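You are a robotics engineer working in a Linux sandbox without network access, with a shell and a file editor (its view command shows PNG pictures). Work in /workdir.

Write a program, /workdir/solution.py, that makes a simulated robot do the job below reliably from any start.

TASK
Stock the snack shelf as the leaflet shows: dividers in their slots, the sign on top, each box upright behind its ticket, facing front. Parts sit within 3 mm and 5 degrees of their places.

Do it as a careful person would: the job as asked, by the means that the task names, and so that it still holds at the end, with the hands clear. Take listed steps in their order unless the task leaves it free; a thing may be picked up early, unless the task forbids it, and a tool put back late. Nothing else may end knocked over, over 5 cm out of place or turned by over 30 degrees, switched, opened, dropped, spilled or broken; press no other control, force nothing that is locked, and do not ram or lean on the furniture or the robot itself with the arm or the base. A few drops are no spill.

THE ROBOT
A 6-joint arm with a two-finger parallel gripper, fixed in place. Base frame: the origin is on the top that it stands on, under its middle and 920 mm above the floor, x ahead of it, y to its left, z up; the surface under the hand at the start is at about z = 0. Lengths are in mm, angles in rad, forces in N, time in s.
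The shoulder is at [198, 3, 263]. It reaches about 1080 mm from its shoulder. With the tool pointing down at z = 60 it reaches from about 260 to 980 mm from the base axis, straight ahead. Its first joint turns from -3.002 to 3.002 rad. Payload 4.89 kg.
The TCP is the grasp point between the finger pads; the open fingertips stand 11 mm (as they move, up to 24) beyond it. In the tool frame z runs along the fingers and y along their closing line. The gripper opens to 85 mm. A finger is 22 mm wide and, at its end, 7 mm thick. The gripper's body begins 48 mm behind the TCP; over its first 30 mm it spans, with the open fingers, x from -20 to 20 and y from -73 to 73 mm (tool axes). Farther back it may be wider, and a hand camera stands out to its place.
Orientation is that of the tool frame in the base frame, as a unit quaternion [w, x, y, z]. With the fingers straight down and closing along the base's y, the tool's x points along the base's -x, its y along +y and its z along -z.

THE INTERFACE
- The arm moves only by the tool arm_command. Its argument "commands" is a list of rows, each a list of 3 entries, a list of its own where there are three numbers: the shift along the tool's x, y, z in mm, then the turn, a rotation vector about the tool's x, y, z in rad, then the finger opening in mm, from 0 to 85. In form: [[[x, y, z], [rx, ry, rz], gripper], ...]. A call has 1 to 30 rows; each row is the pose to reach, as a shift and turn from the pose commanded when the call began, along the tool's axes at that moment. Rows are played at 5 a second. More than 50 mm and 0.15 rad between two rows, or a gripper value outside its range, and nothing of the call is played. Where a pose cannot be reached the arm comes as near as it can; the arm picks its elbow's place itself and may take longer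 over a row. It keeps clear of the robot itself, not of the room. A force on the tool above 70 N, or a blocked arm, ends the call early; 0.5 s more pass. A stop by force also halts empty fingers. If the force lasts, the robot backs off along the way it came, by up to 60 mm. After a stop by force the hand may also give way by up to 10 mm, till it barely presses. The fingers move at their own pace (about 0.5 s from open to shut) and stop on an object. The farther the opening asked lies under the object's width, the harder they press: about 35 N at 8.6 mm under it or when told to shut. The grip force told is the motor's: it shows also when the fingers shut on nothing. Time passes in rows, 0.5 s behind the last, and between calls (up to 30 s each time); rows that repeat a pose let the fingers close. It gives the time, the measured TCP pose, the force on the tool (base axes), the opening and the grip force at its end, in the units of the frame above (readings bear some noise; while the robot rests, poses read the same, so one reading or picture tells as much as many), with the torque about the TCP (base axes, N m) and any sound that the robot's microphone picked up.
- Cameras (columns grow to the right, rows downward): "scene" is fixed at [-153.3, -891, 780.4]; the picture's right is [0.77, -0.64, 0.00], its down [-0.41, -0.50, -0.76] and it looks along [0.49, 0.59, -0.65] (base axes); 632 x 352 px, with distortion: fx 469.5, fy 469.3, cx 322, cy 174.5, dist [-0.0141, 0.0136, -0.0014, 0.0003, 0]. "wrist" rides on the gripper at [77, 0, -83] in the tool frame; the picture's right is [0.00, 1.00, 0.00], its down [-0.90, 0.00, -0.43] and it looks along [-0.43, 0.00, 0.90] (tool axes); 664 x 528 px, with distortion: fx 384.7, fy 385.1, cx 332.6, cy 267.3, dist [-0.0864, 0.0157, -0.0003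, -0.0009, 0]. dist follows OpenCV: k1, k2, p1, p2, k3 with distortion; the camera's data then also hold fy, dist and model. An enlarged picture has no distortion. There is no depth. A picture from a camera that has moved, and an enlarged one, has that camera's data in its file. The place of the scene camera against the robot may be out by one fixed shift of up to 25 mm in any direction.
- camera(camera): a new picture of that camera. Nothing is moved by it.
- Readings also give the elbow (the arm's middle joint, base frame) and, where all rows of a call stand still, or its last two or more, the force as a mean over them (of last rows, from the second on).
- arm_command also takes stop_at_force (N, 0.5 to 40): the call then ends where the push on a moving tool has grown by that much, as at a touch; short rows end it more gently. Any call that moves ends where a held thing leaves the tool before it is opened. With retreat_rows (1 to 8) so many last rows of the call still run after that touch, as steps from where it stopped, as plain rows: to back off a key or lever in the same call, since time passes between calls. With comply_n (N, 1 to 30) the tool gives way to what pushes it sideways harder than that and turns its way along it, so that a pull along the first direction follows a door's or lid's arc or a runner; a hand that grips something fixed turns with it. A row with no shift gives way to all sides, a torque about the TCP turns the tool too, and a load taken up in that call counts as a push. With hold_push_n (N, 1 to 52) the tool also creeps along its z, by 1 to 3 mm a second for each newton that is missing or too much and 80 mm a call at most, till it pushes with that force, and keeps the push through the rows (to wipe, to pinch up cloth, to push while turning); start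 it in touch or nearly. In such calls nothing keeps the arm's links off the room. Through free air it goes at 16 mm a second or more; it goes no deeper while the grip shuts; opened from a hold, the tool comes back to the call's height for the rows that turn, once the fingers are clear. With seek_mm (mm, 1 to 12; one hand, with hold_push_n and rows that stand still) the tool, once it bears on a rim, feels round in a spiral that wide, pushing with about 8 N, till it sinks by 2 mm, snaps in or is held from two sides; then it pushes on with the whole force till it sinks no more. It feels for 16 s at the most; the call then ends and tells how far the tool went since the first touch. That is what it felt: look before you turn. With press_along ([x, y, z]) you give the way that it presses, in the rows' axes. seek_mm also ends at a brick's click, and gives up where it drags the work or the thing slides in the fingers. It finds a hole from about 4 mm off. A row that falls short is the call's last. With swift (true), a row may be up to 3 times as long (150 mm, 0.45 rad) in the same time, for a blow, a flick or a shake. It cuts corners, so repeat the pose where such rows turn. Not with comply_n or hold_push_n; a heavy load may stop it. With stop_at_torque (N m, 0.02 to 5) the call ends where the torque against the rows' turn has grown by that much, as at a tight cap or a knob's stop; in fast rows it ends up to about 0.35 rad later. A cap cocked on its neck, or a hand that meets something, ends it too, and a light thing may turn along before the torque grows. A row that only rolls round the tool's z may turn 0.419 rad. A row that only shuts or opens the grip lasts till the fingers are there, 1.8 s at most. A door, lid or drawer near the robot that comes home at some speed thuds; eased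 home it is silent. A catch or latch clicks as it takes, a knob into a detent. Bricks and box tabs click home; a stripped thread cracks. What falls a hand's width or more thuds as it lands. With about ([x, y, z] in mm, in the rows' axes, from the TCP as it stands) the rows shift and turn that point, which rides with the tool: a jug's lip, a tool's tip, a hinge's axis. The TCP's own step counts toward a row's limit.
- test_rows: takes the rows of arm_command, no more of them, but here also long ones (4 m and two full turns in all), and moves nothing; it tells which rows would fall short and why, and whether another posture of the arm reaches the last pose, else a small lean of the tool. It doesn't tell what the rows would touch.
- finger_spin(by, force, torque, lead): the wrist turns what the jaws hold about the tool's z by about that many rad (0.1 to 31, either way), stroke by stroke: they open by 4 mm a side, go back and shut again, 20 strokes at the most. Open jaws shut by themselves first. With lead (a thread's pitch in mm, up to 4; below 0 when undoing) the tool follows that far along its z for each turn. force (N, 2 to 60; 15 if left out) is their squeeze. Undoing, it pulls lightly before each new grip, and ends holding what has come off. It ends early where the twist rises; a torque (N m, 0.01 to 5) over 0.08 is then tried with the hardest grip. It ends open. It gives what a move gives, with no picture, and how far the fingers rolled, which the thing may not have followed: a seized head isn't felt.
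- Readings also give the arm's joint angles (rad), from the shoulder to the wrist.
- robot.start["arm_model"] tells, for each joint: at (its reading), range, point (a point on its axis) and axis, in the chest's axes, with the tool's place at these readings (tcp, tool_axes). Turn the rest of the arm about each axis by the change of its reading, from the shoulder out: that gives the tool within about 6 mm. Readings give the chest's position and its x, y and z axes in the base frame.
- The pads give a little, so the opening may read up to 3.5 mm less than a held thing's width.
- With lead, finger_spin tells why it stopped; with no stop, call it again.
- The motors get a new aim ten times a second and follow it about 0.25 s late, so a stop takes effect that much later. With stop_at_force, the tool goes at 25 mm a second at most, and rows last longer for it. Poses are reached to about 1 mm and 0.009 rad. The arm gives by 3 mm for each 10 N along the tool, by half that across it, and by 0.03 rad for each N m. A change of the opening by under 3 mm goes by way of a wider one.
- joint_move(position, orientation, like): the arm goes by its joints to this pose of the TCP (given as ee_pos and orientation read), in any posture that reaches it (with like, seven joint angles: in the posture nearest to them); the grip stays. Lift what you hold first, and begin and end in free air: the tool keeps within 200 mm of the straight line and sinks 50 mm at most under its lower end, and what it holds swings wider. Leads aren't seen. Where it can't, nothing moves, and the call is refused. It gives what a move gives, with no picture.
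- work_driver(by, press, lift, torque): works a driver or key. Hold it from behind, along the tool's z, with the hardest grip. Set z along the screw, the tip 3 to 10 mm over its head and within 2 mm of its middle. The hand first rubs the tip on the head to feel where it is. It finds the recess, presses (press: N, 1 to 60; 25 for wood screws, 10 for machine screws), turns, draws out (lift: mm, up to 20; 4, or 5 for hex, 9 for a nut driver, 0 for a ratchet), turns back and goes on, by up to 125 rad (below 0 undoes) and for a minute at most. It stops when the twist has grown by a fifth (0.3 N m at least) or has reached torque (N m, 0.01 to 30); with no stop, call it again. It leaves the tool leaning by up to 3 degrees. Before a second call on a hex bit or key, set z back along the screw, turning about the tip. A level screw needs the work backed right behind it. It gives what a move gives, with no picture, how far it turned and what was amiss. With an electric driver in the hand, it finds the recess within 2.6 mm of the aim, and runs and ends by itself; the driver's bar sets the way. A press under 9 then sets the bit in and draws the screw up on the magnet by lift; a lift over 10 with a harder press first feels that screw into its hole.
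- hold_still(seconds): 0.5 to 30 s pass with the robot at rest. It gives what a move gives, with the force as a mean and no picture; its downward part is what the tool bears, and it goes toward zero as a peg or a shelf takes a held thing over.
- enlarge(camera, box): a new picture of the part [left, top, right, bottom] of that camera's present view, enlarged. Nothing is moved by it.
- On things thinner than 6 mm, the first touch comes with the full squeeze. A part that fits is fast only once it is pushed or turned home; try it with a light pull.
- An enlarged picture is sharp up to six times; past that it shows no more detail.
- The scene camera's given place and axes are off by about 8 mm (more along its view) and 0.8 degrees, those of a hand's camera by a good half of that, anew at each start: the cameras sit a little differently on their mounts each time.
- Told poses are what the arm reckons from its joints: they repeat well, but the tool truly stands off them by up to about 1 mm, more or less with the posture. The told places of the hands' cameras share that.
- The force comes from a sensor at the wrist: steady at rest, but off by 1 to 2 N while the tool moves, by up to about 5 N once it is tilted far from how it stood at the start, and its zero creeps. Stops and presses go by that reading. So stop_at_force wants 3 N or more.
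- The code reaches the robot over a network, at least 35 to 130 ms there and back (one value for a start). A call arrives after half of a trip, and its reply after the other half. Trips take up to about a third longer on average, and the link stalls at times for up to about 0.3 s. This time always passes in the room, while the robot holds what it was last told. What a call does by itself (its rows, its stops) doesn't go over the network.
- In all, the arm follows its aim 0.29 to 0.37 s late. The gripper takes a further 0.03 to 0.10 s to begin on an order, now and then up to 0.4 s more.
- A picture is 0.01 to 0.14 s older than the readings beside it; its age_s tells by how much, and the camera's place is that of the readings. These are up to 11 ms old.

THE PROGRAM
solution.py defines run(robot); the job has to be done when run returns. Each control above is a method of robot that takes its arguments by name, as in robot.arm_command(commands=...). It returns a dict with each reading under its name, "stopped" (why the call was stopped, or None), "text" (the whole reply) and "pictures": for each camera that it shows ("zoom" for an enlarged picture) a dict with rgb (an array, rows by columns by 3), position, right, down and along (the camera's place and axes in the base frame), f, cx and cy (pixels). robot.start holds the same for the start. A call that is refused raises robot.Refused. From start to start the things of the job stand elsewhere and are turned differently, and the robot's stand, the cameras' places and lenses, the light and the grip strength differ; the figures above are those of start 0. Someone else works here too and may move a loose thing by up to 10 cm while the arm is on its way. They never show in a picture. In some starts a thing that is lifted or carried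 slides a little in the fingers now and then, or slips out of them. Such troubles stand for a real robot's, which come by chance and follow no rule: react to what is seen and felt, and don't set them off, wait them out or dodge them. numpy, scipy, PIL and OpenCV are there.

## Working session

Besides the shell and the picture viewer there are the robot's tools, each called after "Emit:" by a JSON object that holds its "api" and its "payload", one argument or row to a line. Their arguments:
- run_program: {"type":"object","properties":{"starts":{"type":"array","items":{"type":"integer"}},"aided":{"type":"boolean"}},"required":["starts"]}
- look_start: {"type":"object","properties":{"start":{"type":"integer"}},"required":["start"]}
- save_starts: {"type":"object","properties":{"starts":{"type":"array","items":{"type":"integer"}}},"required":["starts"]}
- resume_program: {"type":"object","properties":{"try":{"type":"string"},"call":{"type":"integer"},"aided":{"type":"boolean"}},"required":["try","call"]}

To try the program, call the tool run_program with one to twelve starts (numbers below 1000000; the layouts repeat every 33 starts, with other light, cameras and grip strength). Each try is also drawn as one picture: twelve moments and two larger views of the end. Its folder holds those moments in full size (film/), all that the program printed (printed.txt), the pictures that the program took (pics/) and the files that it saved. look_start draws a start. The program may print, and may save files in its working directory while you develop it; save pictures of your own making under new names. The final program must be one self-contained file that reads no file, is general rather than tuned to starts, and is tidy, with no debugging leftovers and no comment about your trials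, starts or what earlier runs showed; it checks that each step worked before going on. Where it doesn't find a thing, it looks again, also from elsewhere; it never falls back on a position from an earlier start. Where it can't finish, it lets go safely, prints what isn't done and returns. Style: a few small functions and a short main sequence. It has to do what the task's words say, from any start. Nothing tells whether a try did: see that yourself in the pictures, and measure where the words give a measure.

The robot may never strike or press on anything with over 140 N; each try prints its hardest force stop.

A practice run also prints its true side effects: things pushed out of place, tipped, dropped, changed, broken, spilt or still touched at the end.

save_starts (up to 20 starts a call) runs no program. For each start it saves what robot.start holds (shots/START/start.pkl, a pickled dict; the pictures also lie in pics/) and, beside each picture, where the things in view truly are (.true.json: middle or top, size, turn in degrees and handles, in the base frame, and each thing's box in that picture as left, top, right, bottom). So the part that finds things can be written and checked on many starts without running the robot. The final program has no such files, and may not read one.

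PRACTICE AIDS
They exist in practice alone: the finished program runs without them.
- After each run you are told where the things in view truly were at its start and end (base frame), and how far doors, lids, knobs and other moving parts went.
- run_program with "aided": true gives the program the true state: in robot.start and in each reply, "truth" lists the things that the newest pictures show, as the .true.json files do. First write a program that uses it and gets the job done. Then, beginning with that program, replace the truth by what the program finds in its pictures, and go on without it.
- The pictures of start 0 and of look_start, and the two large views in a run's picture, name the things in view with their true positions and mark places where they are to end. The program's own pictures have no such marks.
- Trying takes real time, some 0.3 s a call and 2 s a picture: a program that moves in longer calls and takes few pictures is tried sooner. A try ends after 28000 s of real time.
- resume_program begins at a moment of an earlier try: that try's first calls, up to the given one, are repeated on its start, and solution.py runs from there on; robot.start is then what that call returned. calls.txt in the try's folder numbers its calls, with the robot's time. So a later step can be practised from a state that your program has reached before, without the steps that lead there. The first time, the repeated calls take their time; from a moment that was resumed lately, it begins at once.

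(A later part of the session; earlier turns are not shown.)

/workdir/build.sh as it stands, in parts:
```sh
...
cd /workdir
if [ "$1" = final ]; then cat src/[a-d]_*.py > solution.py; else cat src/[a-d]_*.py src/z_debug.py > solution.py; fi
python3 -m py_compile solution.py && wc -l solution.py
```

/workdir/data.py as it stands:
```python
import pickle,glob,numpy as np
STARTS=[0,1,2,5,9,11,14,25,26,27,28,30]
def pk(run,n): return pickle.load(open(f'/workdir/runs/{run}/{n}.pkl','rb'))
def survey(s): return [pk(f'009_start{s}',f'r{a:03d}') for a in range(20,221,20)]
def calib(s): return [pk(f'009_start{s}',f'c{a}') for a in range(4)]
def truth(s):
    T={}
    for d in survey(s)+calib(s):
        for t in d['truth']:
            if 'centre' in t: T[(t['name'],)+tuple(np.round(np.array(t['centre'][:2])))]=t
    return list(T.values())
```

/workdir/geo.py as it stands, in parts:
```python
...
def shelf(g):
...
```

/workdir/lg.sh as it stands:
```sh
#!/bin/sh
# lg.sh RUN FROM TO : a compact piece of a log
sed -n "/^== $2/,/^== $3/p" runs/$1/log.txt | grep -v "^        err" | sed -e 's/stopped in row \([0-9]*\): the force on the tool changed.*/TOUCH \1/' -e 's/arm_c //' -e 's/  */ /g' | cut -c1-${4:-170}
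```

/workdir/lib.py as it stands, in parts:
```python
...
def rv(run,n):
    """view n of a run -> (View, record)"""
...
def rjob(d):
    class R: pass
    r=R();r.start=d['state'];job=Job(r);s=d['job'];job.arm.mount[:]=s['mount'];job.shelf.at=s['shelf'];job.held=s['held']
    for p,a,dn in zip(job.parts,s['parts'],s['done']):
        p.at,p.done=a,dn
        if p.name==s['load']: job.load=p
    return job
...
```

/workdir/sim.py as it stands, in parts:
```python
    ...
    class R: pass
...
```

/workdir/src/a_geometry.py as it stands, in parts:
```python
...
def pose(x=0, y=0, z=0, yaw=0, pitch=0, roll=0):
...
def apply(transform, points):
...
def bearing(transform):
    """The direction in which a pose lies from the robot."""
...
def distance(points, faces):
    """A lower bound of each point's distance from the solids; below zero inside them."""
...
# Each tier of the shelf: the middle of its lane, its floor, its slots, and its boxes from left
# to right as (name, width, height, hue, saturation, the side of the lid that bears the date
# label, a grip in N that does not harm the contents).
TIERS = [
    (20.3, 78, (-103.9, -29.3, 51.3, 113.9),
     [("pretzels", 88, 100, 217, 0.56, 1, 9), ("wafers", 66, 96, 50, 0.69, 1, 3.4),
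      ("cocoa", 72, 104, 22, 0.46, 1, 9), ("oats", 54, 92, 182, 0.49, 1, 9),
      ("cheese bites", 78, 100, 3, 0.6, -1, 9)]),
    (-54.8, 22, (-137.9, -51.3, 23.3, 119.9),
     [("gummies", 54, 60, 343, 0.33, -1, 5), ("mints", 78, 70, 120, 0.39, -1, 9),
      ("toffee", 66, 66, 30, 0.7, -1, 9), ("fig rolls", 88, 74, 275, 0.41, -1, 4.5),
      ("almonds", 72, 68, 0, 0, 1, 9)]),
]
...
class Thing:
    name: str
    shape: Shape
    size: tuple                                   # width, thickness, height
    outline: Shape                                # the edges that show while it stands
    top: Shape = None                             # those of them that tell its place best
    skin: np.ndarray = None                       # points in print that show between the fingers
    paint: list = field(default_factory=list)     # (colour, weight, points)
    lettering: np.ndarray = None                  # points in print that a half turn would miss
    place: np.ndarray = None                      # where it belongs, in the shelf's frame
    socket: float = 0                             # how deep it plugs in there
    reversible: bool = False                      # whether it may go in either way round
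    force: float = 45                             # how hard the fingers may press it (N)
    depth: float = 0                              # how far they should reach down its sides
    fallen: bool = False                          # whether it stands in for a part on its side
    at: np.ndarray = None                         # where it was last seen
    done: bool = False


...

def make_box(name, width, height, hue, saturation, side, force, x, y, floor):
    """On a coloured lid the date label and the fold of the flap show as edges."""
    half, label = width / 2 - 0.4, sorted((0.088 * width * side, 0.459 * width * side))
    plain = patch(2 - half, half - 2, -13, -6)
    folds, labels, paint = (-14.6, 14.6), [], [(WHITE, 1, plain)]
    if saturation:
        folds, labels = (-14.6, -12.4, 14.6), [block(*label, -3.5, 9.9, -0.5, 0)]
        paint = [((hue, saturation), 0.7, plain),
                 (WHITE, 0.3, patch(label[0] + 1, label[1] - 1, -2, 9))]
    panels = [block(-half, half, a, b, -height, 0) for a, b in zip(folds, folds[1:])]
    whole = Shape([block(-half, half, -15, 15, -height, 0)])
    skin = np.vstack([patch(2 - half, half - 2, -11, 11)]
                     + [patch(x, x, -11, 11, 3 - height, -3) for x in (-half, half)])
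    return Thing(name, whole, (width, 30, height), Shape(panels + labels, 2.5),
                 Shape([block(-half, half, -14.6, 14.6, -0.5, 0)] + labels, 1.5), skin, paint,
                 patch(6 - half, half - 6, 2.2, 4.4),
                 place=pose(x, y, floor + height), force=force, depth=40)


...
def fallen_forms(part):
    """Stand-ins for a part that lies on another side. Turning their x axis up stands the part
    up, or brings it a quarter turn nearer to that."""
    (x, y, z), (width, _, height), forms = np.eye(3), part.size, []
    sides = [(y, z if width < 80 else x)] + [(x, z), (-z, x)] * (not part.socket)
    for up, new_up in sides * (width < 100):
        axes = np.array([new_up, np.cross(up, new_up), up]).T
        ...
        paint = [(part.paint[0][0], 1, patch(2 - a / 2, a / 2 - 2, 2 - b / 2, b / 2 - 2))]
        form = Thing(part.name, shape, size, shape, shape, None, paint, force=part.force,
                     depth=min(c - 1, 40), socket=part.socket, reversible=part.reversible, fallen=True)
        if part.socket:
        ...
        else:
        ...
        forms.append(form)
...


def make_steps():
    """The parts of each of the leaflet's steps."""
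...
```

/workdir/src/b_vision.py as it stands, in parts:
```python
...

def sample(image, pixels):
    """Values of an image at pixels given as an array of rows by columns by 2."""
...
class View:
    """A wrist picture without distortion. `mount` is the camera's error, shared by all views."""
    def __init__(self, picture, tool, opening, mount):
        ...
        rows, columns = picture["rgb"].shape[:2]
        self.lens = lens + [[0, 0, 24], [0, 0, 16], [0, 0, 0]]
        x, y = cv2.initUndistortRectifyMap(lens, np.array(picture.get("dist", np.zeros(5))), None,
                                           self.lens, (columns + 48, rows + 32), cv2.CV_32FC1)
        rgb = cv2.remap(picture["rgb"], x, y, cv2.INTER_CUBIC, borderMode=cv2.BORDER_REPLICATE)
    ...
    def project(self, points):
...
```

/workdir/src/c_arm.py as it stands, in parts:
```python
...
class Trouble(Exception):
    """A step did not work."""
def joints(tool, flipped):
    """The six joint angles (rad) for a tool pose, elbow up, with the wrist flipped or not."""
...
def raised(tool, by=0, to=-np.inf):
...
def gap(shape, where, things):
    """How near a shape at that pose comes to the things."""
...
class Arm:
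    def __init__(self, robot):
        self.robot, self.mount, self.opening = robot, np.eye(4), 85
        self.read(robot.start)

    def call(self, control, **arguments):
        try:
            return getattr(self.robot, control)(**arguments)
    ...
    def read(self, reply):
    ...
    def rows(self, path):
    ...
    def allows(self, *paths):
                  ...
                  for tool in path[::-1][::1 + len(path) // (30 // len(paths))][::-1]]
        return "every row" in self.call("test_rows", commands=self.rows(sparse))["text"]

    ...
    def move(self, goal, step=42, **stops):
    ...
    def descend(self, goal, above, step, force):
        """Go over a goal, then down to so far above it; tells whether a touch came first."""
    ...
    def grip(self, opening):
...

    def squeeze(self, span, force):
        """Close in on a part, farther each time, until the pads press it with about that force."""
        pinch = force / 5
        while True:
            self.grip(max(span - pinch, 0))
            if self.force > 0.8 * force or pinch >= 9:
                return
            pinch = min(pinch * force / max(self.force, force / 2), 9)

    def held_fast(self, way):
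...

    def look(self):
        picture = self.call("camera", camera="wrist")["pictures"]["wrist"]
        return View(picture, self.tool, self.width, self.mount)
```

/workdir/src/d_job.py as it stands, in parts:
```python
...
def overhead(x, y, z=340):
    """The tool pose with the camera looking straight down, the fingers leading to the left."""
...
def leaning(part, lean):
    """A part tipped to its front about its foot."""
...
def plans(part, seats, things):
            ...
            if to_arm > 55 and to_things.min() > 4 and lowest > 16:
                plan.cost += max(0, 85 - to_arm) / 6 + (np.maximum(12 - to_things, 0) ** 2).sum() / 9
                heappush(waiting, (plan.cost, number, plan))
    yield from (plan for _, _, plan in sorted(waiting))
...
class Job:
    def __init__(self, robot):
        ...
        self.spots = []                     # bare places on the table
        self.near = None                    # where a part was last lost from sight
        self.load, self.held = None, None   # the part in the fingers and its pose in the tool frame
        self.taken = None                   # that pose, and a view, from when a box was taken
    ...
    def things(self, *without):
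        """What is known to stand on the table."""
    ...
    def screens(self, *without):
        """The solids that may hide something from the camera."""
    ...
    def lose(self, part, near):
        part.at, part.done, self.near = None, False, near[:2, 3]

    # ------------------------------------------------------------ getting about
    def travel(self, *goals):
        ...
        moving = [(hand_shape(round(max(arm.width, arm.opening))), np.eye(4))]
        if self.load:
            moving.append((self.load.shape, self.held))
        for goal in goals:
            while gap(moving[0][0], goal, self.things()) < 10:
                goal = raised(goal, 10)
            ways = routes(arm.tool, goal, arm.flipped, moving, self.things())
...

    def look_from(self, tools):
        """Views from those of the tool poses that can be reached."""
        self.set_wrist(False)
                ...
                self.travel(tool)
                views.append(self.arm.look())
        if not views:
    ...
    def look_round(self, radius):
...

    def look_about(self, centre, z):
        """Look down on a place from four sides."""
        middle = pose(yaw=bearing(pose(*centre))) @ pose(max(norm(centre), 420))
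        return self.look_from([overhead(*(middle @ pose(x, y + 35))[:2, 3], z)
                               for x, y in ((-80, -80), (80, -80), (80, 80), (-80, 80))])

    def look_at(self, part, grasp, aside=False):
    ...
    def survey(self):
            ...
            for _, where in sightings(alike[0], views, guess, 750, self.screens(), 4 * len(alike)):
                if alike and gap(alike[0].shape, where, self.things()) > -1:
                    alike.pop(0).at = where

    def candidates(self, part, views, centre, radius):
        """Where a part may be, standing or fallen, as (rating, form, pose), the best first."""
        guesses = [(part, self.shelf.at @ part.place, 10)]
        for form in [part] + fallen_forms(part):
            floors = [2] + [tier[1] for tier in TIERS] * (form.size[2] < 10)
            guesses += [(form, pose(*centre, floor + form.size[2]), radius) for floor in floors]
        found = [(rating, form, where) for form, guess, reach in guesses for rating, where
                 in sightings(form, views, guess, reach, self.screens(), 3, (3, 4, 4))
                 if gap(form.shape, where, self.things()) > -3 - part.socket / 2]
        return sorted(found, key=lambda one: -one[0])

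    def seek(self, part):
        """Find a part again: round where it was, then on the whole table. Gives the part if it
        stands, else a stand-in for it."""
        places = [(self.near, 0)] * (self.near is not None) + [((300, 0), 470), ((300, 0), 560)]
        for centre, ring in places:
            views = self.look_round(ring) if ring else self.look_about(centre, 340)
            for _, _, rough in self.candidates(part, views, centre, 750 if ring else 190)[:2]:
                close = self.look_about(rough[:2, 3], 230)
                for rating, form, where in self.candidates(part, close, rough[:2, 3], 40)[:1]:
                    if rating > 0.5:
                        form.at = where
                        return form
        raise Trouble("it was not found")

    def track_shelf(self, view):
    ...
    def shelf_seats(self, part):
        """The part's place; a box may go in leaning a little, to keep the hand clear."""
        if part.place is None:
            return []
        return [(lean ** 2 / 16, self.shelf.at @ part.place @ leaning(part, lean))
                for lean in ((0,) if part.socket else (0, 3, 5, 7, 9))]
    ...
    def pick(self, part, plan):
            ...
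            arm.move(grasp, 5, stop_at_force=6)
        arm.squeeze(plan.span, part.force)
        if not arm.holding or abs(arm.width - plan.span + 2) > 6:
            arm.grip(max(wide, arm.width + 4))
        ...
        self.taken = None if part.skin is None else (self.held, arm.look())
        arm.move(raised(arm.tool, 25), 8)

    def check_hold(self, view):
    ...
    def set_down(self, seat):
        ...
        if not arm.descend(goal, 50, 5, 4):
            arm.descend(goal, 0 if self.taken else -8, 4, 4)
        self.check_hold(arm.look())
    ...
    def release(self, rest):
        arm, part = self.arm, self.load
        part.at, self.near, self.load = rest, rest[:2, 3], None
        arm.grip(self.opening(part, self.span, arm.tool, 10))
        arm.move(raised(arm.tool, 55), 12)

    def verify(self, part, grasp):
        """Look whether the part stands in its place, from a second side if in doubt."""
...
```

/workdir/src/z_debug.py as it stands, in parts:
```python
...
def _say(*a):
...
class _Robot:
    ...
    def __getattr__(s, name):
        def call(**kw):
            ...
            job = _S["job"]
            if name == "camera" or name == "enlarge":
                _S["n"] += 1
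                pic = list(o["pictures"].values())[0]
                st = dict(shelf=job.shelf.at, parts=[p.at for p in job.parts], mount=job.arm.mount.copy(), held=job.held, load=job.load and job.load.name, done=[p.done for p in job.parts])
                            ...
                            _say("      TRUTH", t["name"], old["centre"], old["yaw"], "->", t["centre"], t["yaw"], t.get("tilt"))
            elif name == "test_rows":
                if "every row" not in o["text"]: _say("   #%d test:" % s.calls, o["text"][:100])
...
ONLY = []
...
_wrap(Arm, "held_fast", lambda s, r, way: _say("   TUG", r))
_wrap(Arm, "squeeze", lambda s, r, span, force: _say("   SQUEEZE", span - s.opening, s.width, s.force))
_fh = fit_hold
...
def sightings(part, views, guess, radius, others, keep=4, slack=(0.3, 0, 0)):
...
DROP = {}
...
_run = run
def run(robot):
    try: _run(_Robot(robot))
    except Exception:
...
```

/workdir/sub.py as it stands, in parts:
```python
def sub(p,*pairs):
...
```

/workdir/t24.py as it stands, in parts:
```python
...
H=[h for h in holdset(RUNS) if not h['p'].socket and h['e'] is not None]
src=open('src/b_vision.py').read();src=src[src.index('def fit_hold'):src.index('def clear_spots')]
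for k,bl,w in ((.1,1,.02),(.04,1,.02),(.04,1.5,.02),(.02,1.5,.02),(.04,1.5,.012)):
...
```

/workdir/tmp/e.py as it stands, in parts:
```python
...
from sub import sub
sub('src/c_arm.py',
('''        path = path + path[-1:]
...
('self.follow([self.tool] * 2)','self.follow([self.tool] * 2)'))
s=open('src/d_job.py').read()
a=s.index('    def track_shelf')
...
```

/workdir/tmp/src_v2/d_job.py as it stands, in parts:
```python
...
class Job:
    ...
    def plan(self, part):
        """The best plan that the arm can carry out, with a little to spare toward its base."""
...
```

View /workdir/runs/023_start23/film.png

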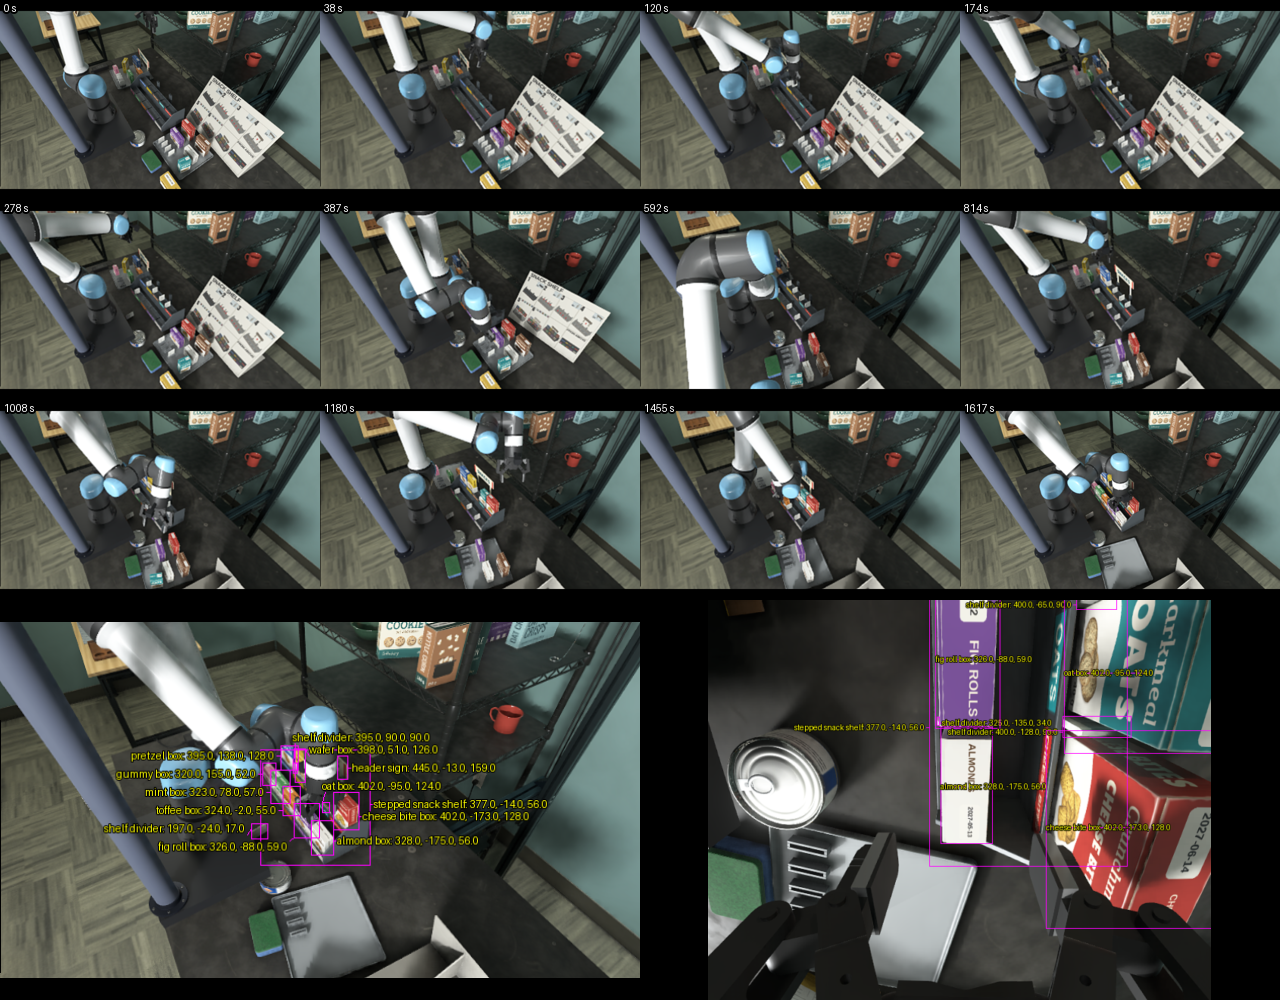

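```bash
cd /workdir && cp -r src tmp/src_v4 && cat sub.py && python3 - <<'E'
from sub import sub
sub('src/a_geometry.py',
('''# to right as (name, width, height, hue, saturation, the side of the lid that bears the date
# label, a grip in N that does not harm the contents).''',
'''# to right as (name, width, height, hue, saturation, the side of the lid that bears the date
# label, a grip in N that does not harm the contents, and how far the box gives under it).'''),
('''     [("pretzels", 88, 100, 217, 0.56, 1, 9), ("wafers", 66, 96, 50, 0.69, 1, 3.4),
      ("cocoa", 72, 104, 22, 0.46, 1, 9), ("oats", 54, 92, 182, 0.49, 1, 9),
      ("cheese bites", 78, 100, 3, 0.6, -1, 9)]),''',
'''     [("pretzels", 88, 100, 217, 0.56, 1, 9, 0.5), ("wafers", 66, 96, 50, 0.69, 1, 3.2, 0.5),
      ("cocoa", 72, 104, 22, 0.46, 1, 9, 0.5), ("oats", 54, 92, 182, 0.49, 1, 9, 0.5),
      ("cheese bites", 78, 100, 3, 0.6, -1, 9, 0.5)]),'''),
('''     [("gummies", 54, 60, 343, 0.33, -1, 5), ("mints", 78, 70, 120, 0.39, -1, 9),
      ("toffee", 66, 66, 30, 0.7, -1, 9), ("fig rolls", 88, 74, 275, 0.41, -1, 4.5),
      ("almonds", 72, 68, 0, 0, 1, 9)]),''',
'''     [("gummies", 54, 60, 343, 0.33, -1, 4.8, 4), ("mints", 78, 70, 120, 0.39, -1, 9, 0.5),
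      ("toffee", 66, 66, 30, 0.7, -1, 9, 0.5), ("fig rolls", 88, 74, 275, 0.41, -1, 4.2, 4),
      ("almonds", 72, 68, 0, 0, 1, 9, 0.5)]),'''),
('''    force: float = 45                             # how hard the fingers may press it (N)
''','''    force: float = 20                             # how hard the fingers may press it (N)
    give: float = 0.5                             # how far it yields to that
'''),
('''    at: np.ndarray = None                         # where it was last seen
''','''    at: np.ndarray = None                         # where it was last seen
    near: np.ndarray = None                       # where it was lost from sight
'''),
('side, force, x, y, floor):','side, force, give, x, y, floor):'),
('force=force, depth=40)','force=force, give=give, depth=40)'),
('''paint, force=part.force,
                     depth=min(c - 1, 40), socket=part.socket, reversible=part.reversible, fallen=True)''',
'''paint, force=part.force, give=part.give,
                     depth=min(c - 1, 40), socket=part.socket, reversible=part.reversible, fallen=True)'''),
)
sub('src/c_arm.py',
('''        self.read(robot.start)
''','''        self.read(robot.start)
        self.grip(0)
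        self.stiffness = self.force / 11        # N for each mm that the fingers are told to pinch
'''),
('''        return "every row" in self.call("test_rows", commands=self.rows(sparse))["text"]''',
'''        rows = [row for row in self.rows(sparse) if norm(row[1]) < 5.9]     # a full turn has no axis
        return "every row" in self.call("test_rows", commands=rows)["text"]'''),
('''    def squeeze(self, span, force):
        """Close in on a part, farther each time, until the pads press it with about that force."""
        pinch = force / 5
        while True:
            self.grip(max(span - pinch, 0))
            if self.force > 0.8 * force or pinch >= 9:
                return
            pinch = min(pinch * force / max(self.force, force / 2), 9)
''','''    def squeeze(self, part, span):
        self.grip(max(span - part.give - part.force / self.stiffness, 0))
'''),
('''    def look(self):
        picture = self.call("camera", camera="wrist")["pictures"]["wrist"]
        return View(picture, self.tool, self.width, self.mount)
''','''    def look(self, at=None):
        """A view from where the hand is; enlarged round a point, if one is given."""
        picture = self.call("camera", camera="wrist")["pictures"]["wrist"]
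        view = View(picture, self.tool, self.width, self.mount)
        if at is not None:
            size = np.array(picture["rgb"].shape[1::-1])
            corner = np.clip(view.project(at[None])[0] - MARGIN - size / 6, 0, size * 2 / 3)
            box = np.r_[corner, corner + size / 3].astype(int).tolist()
            picture = self.call("enlarge", camera="wrist", box=box)["pictures"]["zoom"]
            view = View(picture, self.tool, self.width, self.mount)
        return view
'''))
sub('src/b_vision.py',
('''def sample(image, pixels):''','''MARGIN = np.array([24, 16])     # pixels by which a picture grows as it is undistorted


def sample(image, pixels):'''),
('''        self.lens = lens + [[0, 0, 24], [0, 0, 16], [0, 0, 0]]
''','''        self.lens = lens.copy()
        self.lens[:2, 2] += MARGIN
'''),
('self.lens, (columns + 48, rows + 32), cv2.CV_32FC1)','self.lens, (columns, rows) + 2 * MARGIN, cv2.CV_32FC1)'))
sub('src/d_job.py',
('''                plan.cost += max(0, 85 - to_arm) / 6 + (np.maximum(12 - to_things, 0) ** 2).sum() / 9
''','''                roll = joints(ends[1], plan.flipped)[5] - joints(ends[0], plan.flipped)[5]
                plan.cost += (max(0, 85 - to_arm) / 6 + (np.maximum(12 - to_things, 0) ** 2).sum() / 9
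                              + abs(roll) / 4)
'''),
('''        self.near = None                    # where a part was last lost from sight
''',''),
('''        part.at, part.done, self.near = None, False, near[:2, 3]
''','''        """Forget where a part, or the one that it stands in for, is."""
        part = next(one for one in self.parts if one.name == part.name)
        part.at, part.done, part.near = None, False, near[:2, 3]

    def vacant(self, part, where):
        """Whether a part may be at a pose without being, or being in, something else."""
        middle = apply(where, np.array([[0, 0, -part.size[2] / 2]]))
        return gap(part.shape, where, self.things()) > -5 and all(
            distance(middle, faces) > 1 for faces in self.screens(self.shelf))
'''),
('''    def look_from(self, tools):
        """Views from those of the tool poses that can be reached."""''','''    def look_from(self, tools, at=None):
        """Views from those of the tool poses that can be reached."""'''),
('views.append(self.arm.look())','views.append(self.arm.look(at))'),
('''    def look_about(self, centre, z):
        """Look down on a place from four sides."""
        middle = pose(yaw=bearing(pose(*centre))) @ pose(max(norm(centre), 420))
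        return self.look_from([overhead(*(middle @ pose(x, y + 35))[:2, 3], z)
                               for x, y in ((-80, -80), (80, -80), (80, 80), (-80, 80))])
''','''    def look_about(self, centre, at=None):
        """Look down on a place from four sides."""
        middle = pose(yaw=bearing(pose(*centre))) @ pose(np.clip(norm(centre), 420, 500))
        return self.look_from([overhead(*(middle @ pose(x, y + 35))[:2, 3])
                               for x, y in ((-80, -110), (80, -110), (80, 110), (-80, 110))], at)
'''),
('if alike and gap(alike[0].shape, where, self.things()) > -1:','if alike and self.vacant(alike[0], where):'),
('''    def candidates(self, part, views, centre, radius):
        """Where a part may be, standing or fallen, as (rating, form, pose), the best first."""
        guesses = [(part, self.shelf.at @ part.place, 10)]
        for form in [part] + fallen_forms(part):
            floors = [2] + [tier[1] for tier in TIERS] * (form.size[2] < 10)
            guesses += [(form, pose(*centre, floor + form.size[2]), radius) for floor in floors]
        found = [(rating, form, where) for form, guess, reach in guesses for rating, where
                 in sightings(form, views, guess, reach, self.screens(), 3, (3, 4, 4))
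                 if gap(form.shape, where, self.things()) > -3 - part.socket / 2]
        return sorted(found, key=lambda one: -one[0])

    def seek(self, part):
        """Find a part again: round where it was, then on the whole table. Gives the part if it
        stands, else a stand-in for it."""
        places = [(self.near, 0)] * (self.near is not None) + [((300, 0), 470), ((300, 0), 560)]
        for centre, ring in places:
            views = self.look_round(ring) if ring else self.look_about(centre, 340)
            for _, _, rough in self.candidates(part, views, centre, 750 if ring else 190)[:2]:
                close = self.look_about(rough[:2, 3], 230)
                for rating, form, where in self.candidates(part, close, rough[:2, 3], 40)[:1]:
                    if rating > 0.5:
                        form.at = where
                        return form
        raise Trouble("it was not found")
''','''    def candidates(self, forms, views, centre, radius):
        """Where a part may be in one of its forms, as (rating, form, pose), the best first."""
        guesses = [(forms[0], self.shelf.at @ forms[0].place, 10)]
        for form in forms:
            floors = [2] + [tier[1] for tier in TIERS] * (form.size[2] < 10)
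            guesses += [(form, pose(*centre, floor + form.size[2]), radius) for floor in floors]
        found = [(rating, form, where) for form, guess, reach in guesses for rating, where
                 in sightings(form, views, guess, reach, self.screens(), 3, (3, 4, 4))
                 if self.vacant(form, where)]
        return sorted(found, key=lambda one: -one[0])

    def seek(self, part):
        """Find a part again: round where it was lost, else standing anywhere on the table. Gives
        the part if it stands, else a stand-in for it."""
        for local in (True, False)[part.near is None:]:
            forms = [part] + fallen_forms(part) * local
            views = self.look_about(part.near) if local else self.look_round(500)
            found = self.candidates(forms, views, *((part.near, 220) if local else ((300, 0), 750)))
            for _, _, rough in found[:2]:
                close = self.look_about(rough[:2, 3], rough[:3, 3])
                for rating, form, where in self.candidates(forms, close, rough[:2, 3], 40)[:1]:
                    if rating > 0.5:
                        form.at = where
                        return form
        raise Trouble("it was not found")
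'''),
('''        return [(lean ** 2 / 16, self.shelf.at @ part.place @ leaning(part, lean))''',
'''        return [(lean ** 2 / 16, self.shelf.at @ part.place @ pose(y=-lean / 8) @ leaning(part, lean))'''),
('''        """The part's place; a box may go in leaning a little, to keep the hand clear."""''',
'''        """The part's place. A box may go in leaning a little, to keep the hand clear; it then
        starts a little to the front, as it rocks back when it is let go."""'''),
('''        arm.squeeze(plan.span, part.force)
''','''        arm.squeeze(part, plan.span)
'''),
('''        arm.move(raised(arm.tool, 25), 8)
''','''        width = arm.width
        arm.move(raised(arm.tool, 25), 8)
        if arm.width < width - 1.5:
            self.drop()
            raise Trouble("the fingers slid off it")
'''),
('arm.descend(goal, 0 if self.taken else -8, 4, 4)','arm.descend(goal, -1 if self.taken else -8, 4, 4)'),
('''        part.at, self.near, self.load = rest, rest[:2, 3], None
''','''        part.at, self.load = rest, None
        if part.fallen:
            self.lose(part, rest)
'''),
('''        if self.load:
            self.lose(part, arm.tool)
            self.load = None
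            arm.grip(self.span + 10)
        arm.follow''','''        if self.load:
            self.drop()
        arm.follow'''),
('''    def verify(self, part, grasp):''','''    def drop(self):
        """Open the fingers on a load that has slipped, or that has nowhere to go."""
        self.lose(self.load, self.arm.tool)
        self.load = None
        self.arm.grip(self.span + 10)

    def verify(self, part, grasp):'''),
)
sub('src/z_debug.py',
('lambda s, r, span, force: _say("   SQUEEZE", span - s.opening, s.width, s.force)','lambda s, r, p, span: _say("   SQUEEZE %.1f" % (span - s.opening), s.width, s.force)'),
('''            if name == "camera" or name == "enlarge":''','''            if name == "camera" or name == "enlarge":
                if name == "enlarge": _say("   zoom", kw["box"], list(o["pictures"]), o["pictures"]["zoom"]["rgb"].shape)'''),
('pic = list(o["pictures"].values())[0]','pic = o["pictures"]["zoom" if name == "enlarge" else "wrist"]'),
('''            elif name == "test_rows":''','''            elif name == "test_rows":'''),
)
E
grep -n "self.near\|\.near" src/*.py; cat build.sh; cat sim.py
```

```text
def sub(p,*pairs):
    s=open(p).read()
    for a,b in pairs:
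        assert s.count(a)==1,(s.count(a),a)
        s=s.replace(a,b)
    open(p,'w').write(s)
src/d_job.py:132:        part.at, part.done, part.near = None, False, near[:2, 3]
src/d_job.py:242:        for local in (True, False)[part.near is None:]:
src/d_job.py:244:            views = self.look_about(part.near) if local else self.look_round(500)
src/d_job.py:245:            found = self.candidates(forms, views, *((part.near, 220) if local else ((300, 0), 750)))
#!/bin/sh
cd /workdir
if [ "$1" = final ]; then cat src/[a-d]_*.py > solution.py; else cat src/[a-d]_*.py src/z_debug.py > solution.py; fi
python3 -m py_compile solution.py && wc -l solution.py
"""offline kinematic rehearsal of the planner on the saved worlds"""
from lib import *
import pickle,sys
def rehearse(s):
    S,P=pickle.load(open(f'tmp/world{s}.pkl','rb'))
    class R: pass
    r=R();r.start=survey(s)[0]['state'];job=Job(r);job.shelf.at=S;arm=job.arm
    for p,a in zip(job.parts,P): p.at=a
    arm.allows=lambda *path:all(arm_room(t,arm.flipped)>70 for p in path for t in p)
    def follow(path,**k): arm.tool=path[-1];arm.width=max(arm.opening,job.span if job.load else 0)
    arm.follow=follow
    def flip(): arm.flipped=not arm.flipped
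    arm.flip_wrist=flip;arm.look=lambda:None
    arm.tool=overhead(470,0);out=[]
    for p in job.parts:
        t0=time.time()
        if p.at is None: p.at=S@p.place;out.append(p.name[:3]+':unseen');continue
        try:
            st='plan';plan=job.choose(p);st='look'
            for a in (True,False)[not p.socket:]: job.look_at(p,plan.pick(p),a)
            arm.tool=raised(plan.pick(p),25);job.load,job.held=p,inv(plan.grasp);job.span=arm.opening=arm.width=plan.span
            st='carry';job.travel(hover(p,plan.seat,job.held,arm.flipped,job.things()));arm.tool=plan.seat@plan.grasp
            job.release(S@p.place);st='verify';job.look_at(p,p.at@plan.grasp)
            tip=apply(plan.grasp,np.array([0,0,fingertip(plan.span)]));tl=np.degrees(np.arccos(-plan.grasp[2,2]));lean=round(np.degrees(np.arccos(min(1,plan.seat[2,2]))))
            out.append('%s:%sd%.0f%s%s'%(p.name[:3],'F'*plan.flipped+'W'*(plan.span!=p.size[1]),-tip[2],'t%.0f'%tl if abs(tl)>1 else '','l%d'%lean if lean else '')+('(%.0fs)'%(time.time()-t0) if time.time()-t0>4 else ''))
        except Trouble as e:
            out.append('**%s:%s r=%.0f %.0fs**'%(p.name[:3],st,norm(p.at[:2,3]),time.time()-t0));job.load=None;arm.tool=raised(arm.tool,to=200)
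        p.at=S@p.place
    print(s,'(%.0f,%.0f)'%tuple(S[:2,3]),*out,flush=True)
for s in eval(sys.argv[1]): rehearse(s)
```

```bash
cd /workdir && python3 - <<'E'
from sub import sub
sub('src/z_debug.py',
('''def run(robot):
    try:''','''TEST = "boxes"
def run(robot):
    if TEST:
        rng = np.random.default_rng(int(robot.start["pictures"]["wrist"]["rgb"].sum()))
        names = [p.name for p in sum(make_steps(), [])]
        names = names[:8] if TEST == "dividers" or (TEST == "mixed" and rng.random() < 0.4) else names[10:]
        for n in rng.choice(names, 3, replace=False):
            ONLY.append(str(n)); DROP[str(n)] = rng.uniform(0.1, 0.95)
        _say("TEST", DROP)
    try:'''),
('TEST = "boxes"','TEST = "mixed"'))
E
grep -A3 -h SQUEEZE runs/023_start19/log.txt | grep -v "err\|view\|held truth" | cut -c1-110 | tail -24; grep -h -A12 "^== \(gumm\|fig\)" runs/022_start1[5-9]/log.txt | grep -c . ; for r in 022_start15 022_start17; do ./lg.sh $r gummies mints | grep " w " | sed -n 2,9p; done; ./build.sh
```

```text
--
   SQUEEZE 3.6000000000000014 28.8 8.1
   #302 arm_c n=5 t=504 [436.6, -384.5, 120.2] F [0.7, 0.1, -1.9] w 28.8 7.9  
--
   SQUEEZE 4.628571428571426 28.4 9.3
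   #325 arm_c n=5 t=544 [310.6, -377.2, 116.6] F [0.9, 0.0, -0.3] w 28.4 9.8  
--
   SQUEEZE 3.6000000000000014 29.5 8.9
   #348 arm_c n=5 t=585 [436.1, -269.3, 112.5] F [0.3, 0.3, -0.7] w 29.5 8.7  
--
   SQUEEZE 9 22.7 5.7
   #372 arm_c n=5 t=624 [217.5, 431.9, 73.0] F [0.4, 0.0, -0.3] w 22.7 5.2  
--
   SQUEEZE 4.56338028169014 28.4 9.1
   #394 arm_c n=5 t=658 [307.8, 339.5, 84.1] F [0.1, 0.3, -0.6] w 28.4 8.6  
--
   SQUEEZE 3.6000000000000014 28.8 8.1
   #418 arm_c n=5 t=697 [378.7, 347.3, 78.6] F [0.7, -0.3, -0.6] w 28.8 7.0  
--
   SQUEEZE 6.23076923076923 24.8 4.9
   #445 arm_c n=5 t=741 [363.9, -271.6, 86.5] F [0.3, 0.0, -1.1] w 24.8 5.0  
--
   SQUEEZE 5.785714285714285 27.7 10.2
   #468 arm_c n=5 t=779 [365.0, -384.4, 80.3] F [0.2, 0.0, -0.7] w 27.7 10.5  
164
 #364 n=8 t=653 [369.4, 258.1, 340.5] F [0.9, -0.2, 0.1] w 60.0 0.0 
 #365 joint n=0 t=658 [369.1, 258.2, 340.9] F [-0.2, 0.3, 0.2] w 60.0 0.0 
 #368 n=25 t=664 [320.1, 248.2, 211.9] F [0.0, 0.7, 1.2] w 60.0 0.0 
 #369 n=18 t=669 [315.7, 383.0, 146.0] F [-0.5, 0.7, 1.4] w 60.0 0.1 
 #371 n=2 t=670 [316.4, 385.3, 146.2] F [-0.3, -0.3, -0.1] w 43.9 0.0 
 #372 n=21 t=676 [316.6, 384.5, 47.3] F [0.2, 0.7, 1.5] w 43.9 0.0 
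 #373 n=3 t=678 [316.6, 384.5, 47.5] F [0.4, 0.2, 1.7] w 24.7 5.7 
 #374 n=5 t=679 [316.4, 384.5, 72.1] F [0.1, 1.2, -1.2] w 24.7 5.1 
 #464 n=8 t=837 [367.8, 257.6, 339.5] F [-0.2, -1.0, -0.6] w 60.0 0.0 
 #465 joint n=0 t=842 [367.5, 257.6, 339.5] F [0.1, -0.4, -0.1] w 60.0 0.2 
 #468 n=10 t=846 [234.6, 467.5, 145.4] F [0.7, 0.3, -0.4] w 60.0 0.1 
 #470 n=2 t=847 [234.7, 467.5, 145.5] F [0.4, 0.2, 0.0] w 44.0 0.2 
 #471 n=21 t=852 [234.0, 466.5, 48.1] F [0.5, 0.6, -0.1] w 44.0 0.1 
 #472 n=3 t=854 [234.0, 466.6, 48.5] F [0.2, 0.7, 3.3] w 24.5 7.0 
 #473 n=5 t=856 [233.9, 466.5, 72.5] F [0.6, 0.4, -0.9] w 24.5 6.4 
 #476 n=13 t=860 [287.5, 189.2, 163.6] F [0.2, 0.0, -0.6] w 24.5 6.0 
1345 solution.py
```

```bash
cd /workdir && python3 - <<'E'
from sub import sub
sub('lib.py',("r=R();r.start=d['state'];job=Job(r)","r=R();r.start=d['state'];r.arm_command=lambda **k:dict(d['state'],grasp_force=22);job=Job(r)"))
sub('sim.py',("job=Job(r);job.shelf","r.arm_command=lambda **k:dict(r.start,grasp_force=22);job=Job(r);job.shelf"))
E
python3 -c "
from lib import *
v,d=rv('023_start22',80);j=rjob(d);print(v.rgb.shape,v.lens,j.arm.stiffness)
p=j.parts[15];print(p.name,j.vacant(p,p.at));a=p.at;p.at=None;print(j.vacant(p,a))
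p=j.parts[0];a=p.at;print(j.vacant(p,a));p.at=None;print(j.vacant(p,a))
p=j.parts[8];a=p.at;p.at=None;print(j.vacant(p,a))
" && python3 sim.py "[0,1,25]"
```

```text
(560, 712, 3) [[384.7   0.  356.6]
 [  0.  385.1 283.3]
 [  0.    0.    1. ]] 2.0
mints False
True
False
False
True
0 (328,-171) bac:Wd20 bac:d28 bac:d28 bac:d20 fro:Fd28 fro:Fd24 fro:Fd28 fro:d24 sig:d46 pre:d40 waf:d28l9 coc:d36l9 oat:d40l9 che:d40 gum:d36l7 min:d40l7 tof:d40l7 fig:d40l7 alm:d40l7
1 (278,184) bac:d28 bac:d20 bac:d28 bac:d32 fro:Fd28 fro:Fd32 fro:Fd28 fro:Fd32 sig:d46 pre:d40 waf:d28l9 coc:d36l9 oat:d40l9 che:d40 gum:Fd36l7 min:Fd32l7 tof:Fd40l7 fig:Fd40l7 alm:Fd40l7
25 (321,-168) bac:d28 bac:d24 bac:Fd28 bac:Fd28 fro:Fd28 fro:Fd32 fro:Fd32 fro:d20t20 sig:d46 pre:d40 waf:d28l9 coc:d36l9 oat:d40l9 che:d40 gum:Fd18t10l5(5s) min:Fd40l7 tof:Fd40l7 fig:d40l7 alm:d40l7
```

```bash
cd /workdir && python3 -c "
from lib import *
v,d=rv('023_start22',80);j=rjob(d)
p=j.parts[8];a=p.at;p.at=None;print(p.name,[(t.name,round(gap(p.shape,a,[t]),1)) for t in j.things()])
middle = apply(a, np.array([[0, 0, -p.size[2] / 2]]));print([distance(middle,f) for f in j.screens(j.shelf)])
"
```

```text
sign [('shelf', np.float64(-3.8)), ('back divider 1', np.float64(30.1)), ('back divider 2', np.float64(32.7)), ('back divider 3', np.float64(30.1)), ('back divider 4', np.float64(35.9)), ('front divider 1', 99), ('front divider 2', 99), ('front divider 3', 99), ('front divider 4', 99), ('pretzels', np.float64(32.1)), ('wafers', np.float64(32.1)), ('cocoa', np.float64(32.1)), ('oats', np.float64(32.1)), ('cheese bites', np.float64(32.1)), ('gummies', 99), ('mints', 99), ('toffee', 99), ('fig rolls', 99), ('almonds', 99)]
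[array([101.9]), array([42.5]), array([49.3]), array([111.9]), array([135.9]), array([107.2]), array([107.2]), array([117.9]), array([108.45]), array([34.1]), array([34.1]), array([56.]), array([118.45]), array([142.45]), array([261.35]), array([301.28]), array([259.97]), array([384.49])]
```

```bash
cd /workdir && python3 - <<'E'
from sub import sub
sub('src/d_job.py',("return gap(part.shape, where, self.things()) > -5 and all(","return gap(part.outline, where, self.things()) > -4 and all("))
E
./build.sh
```

```text
1345 solution.py
```

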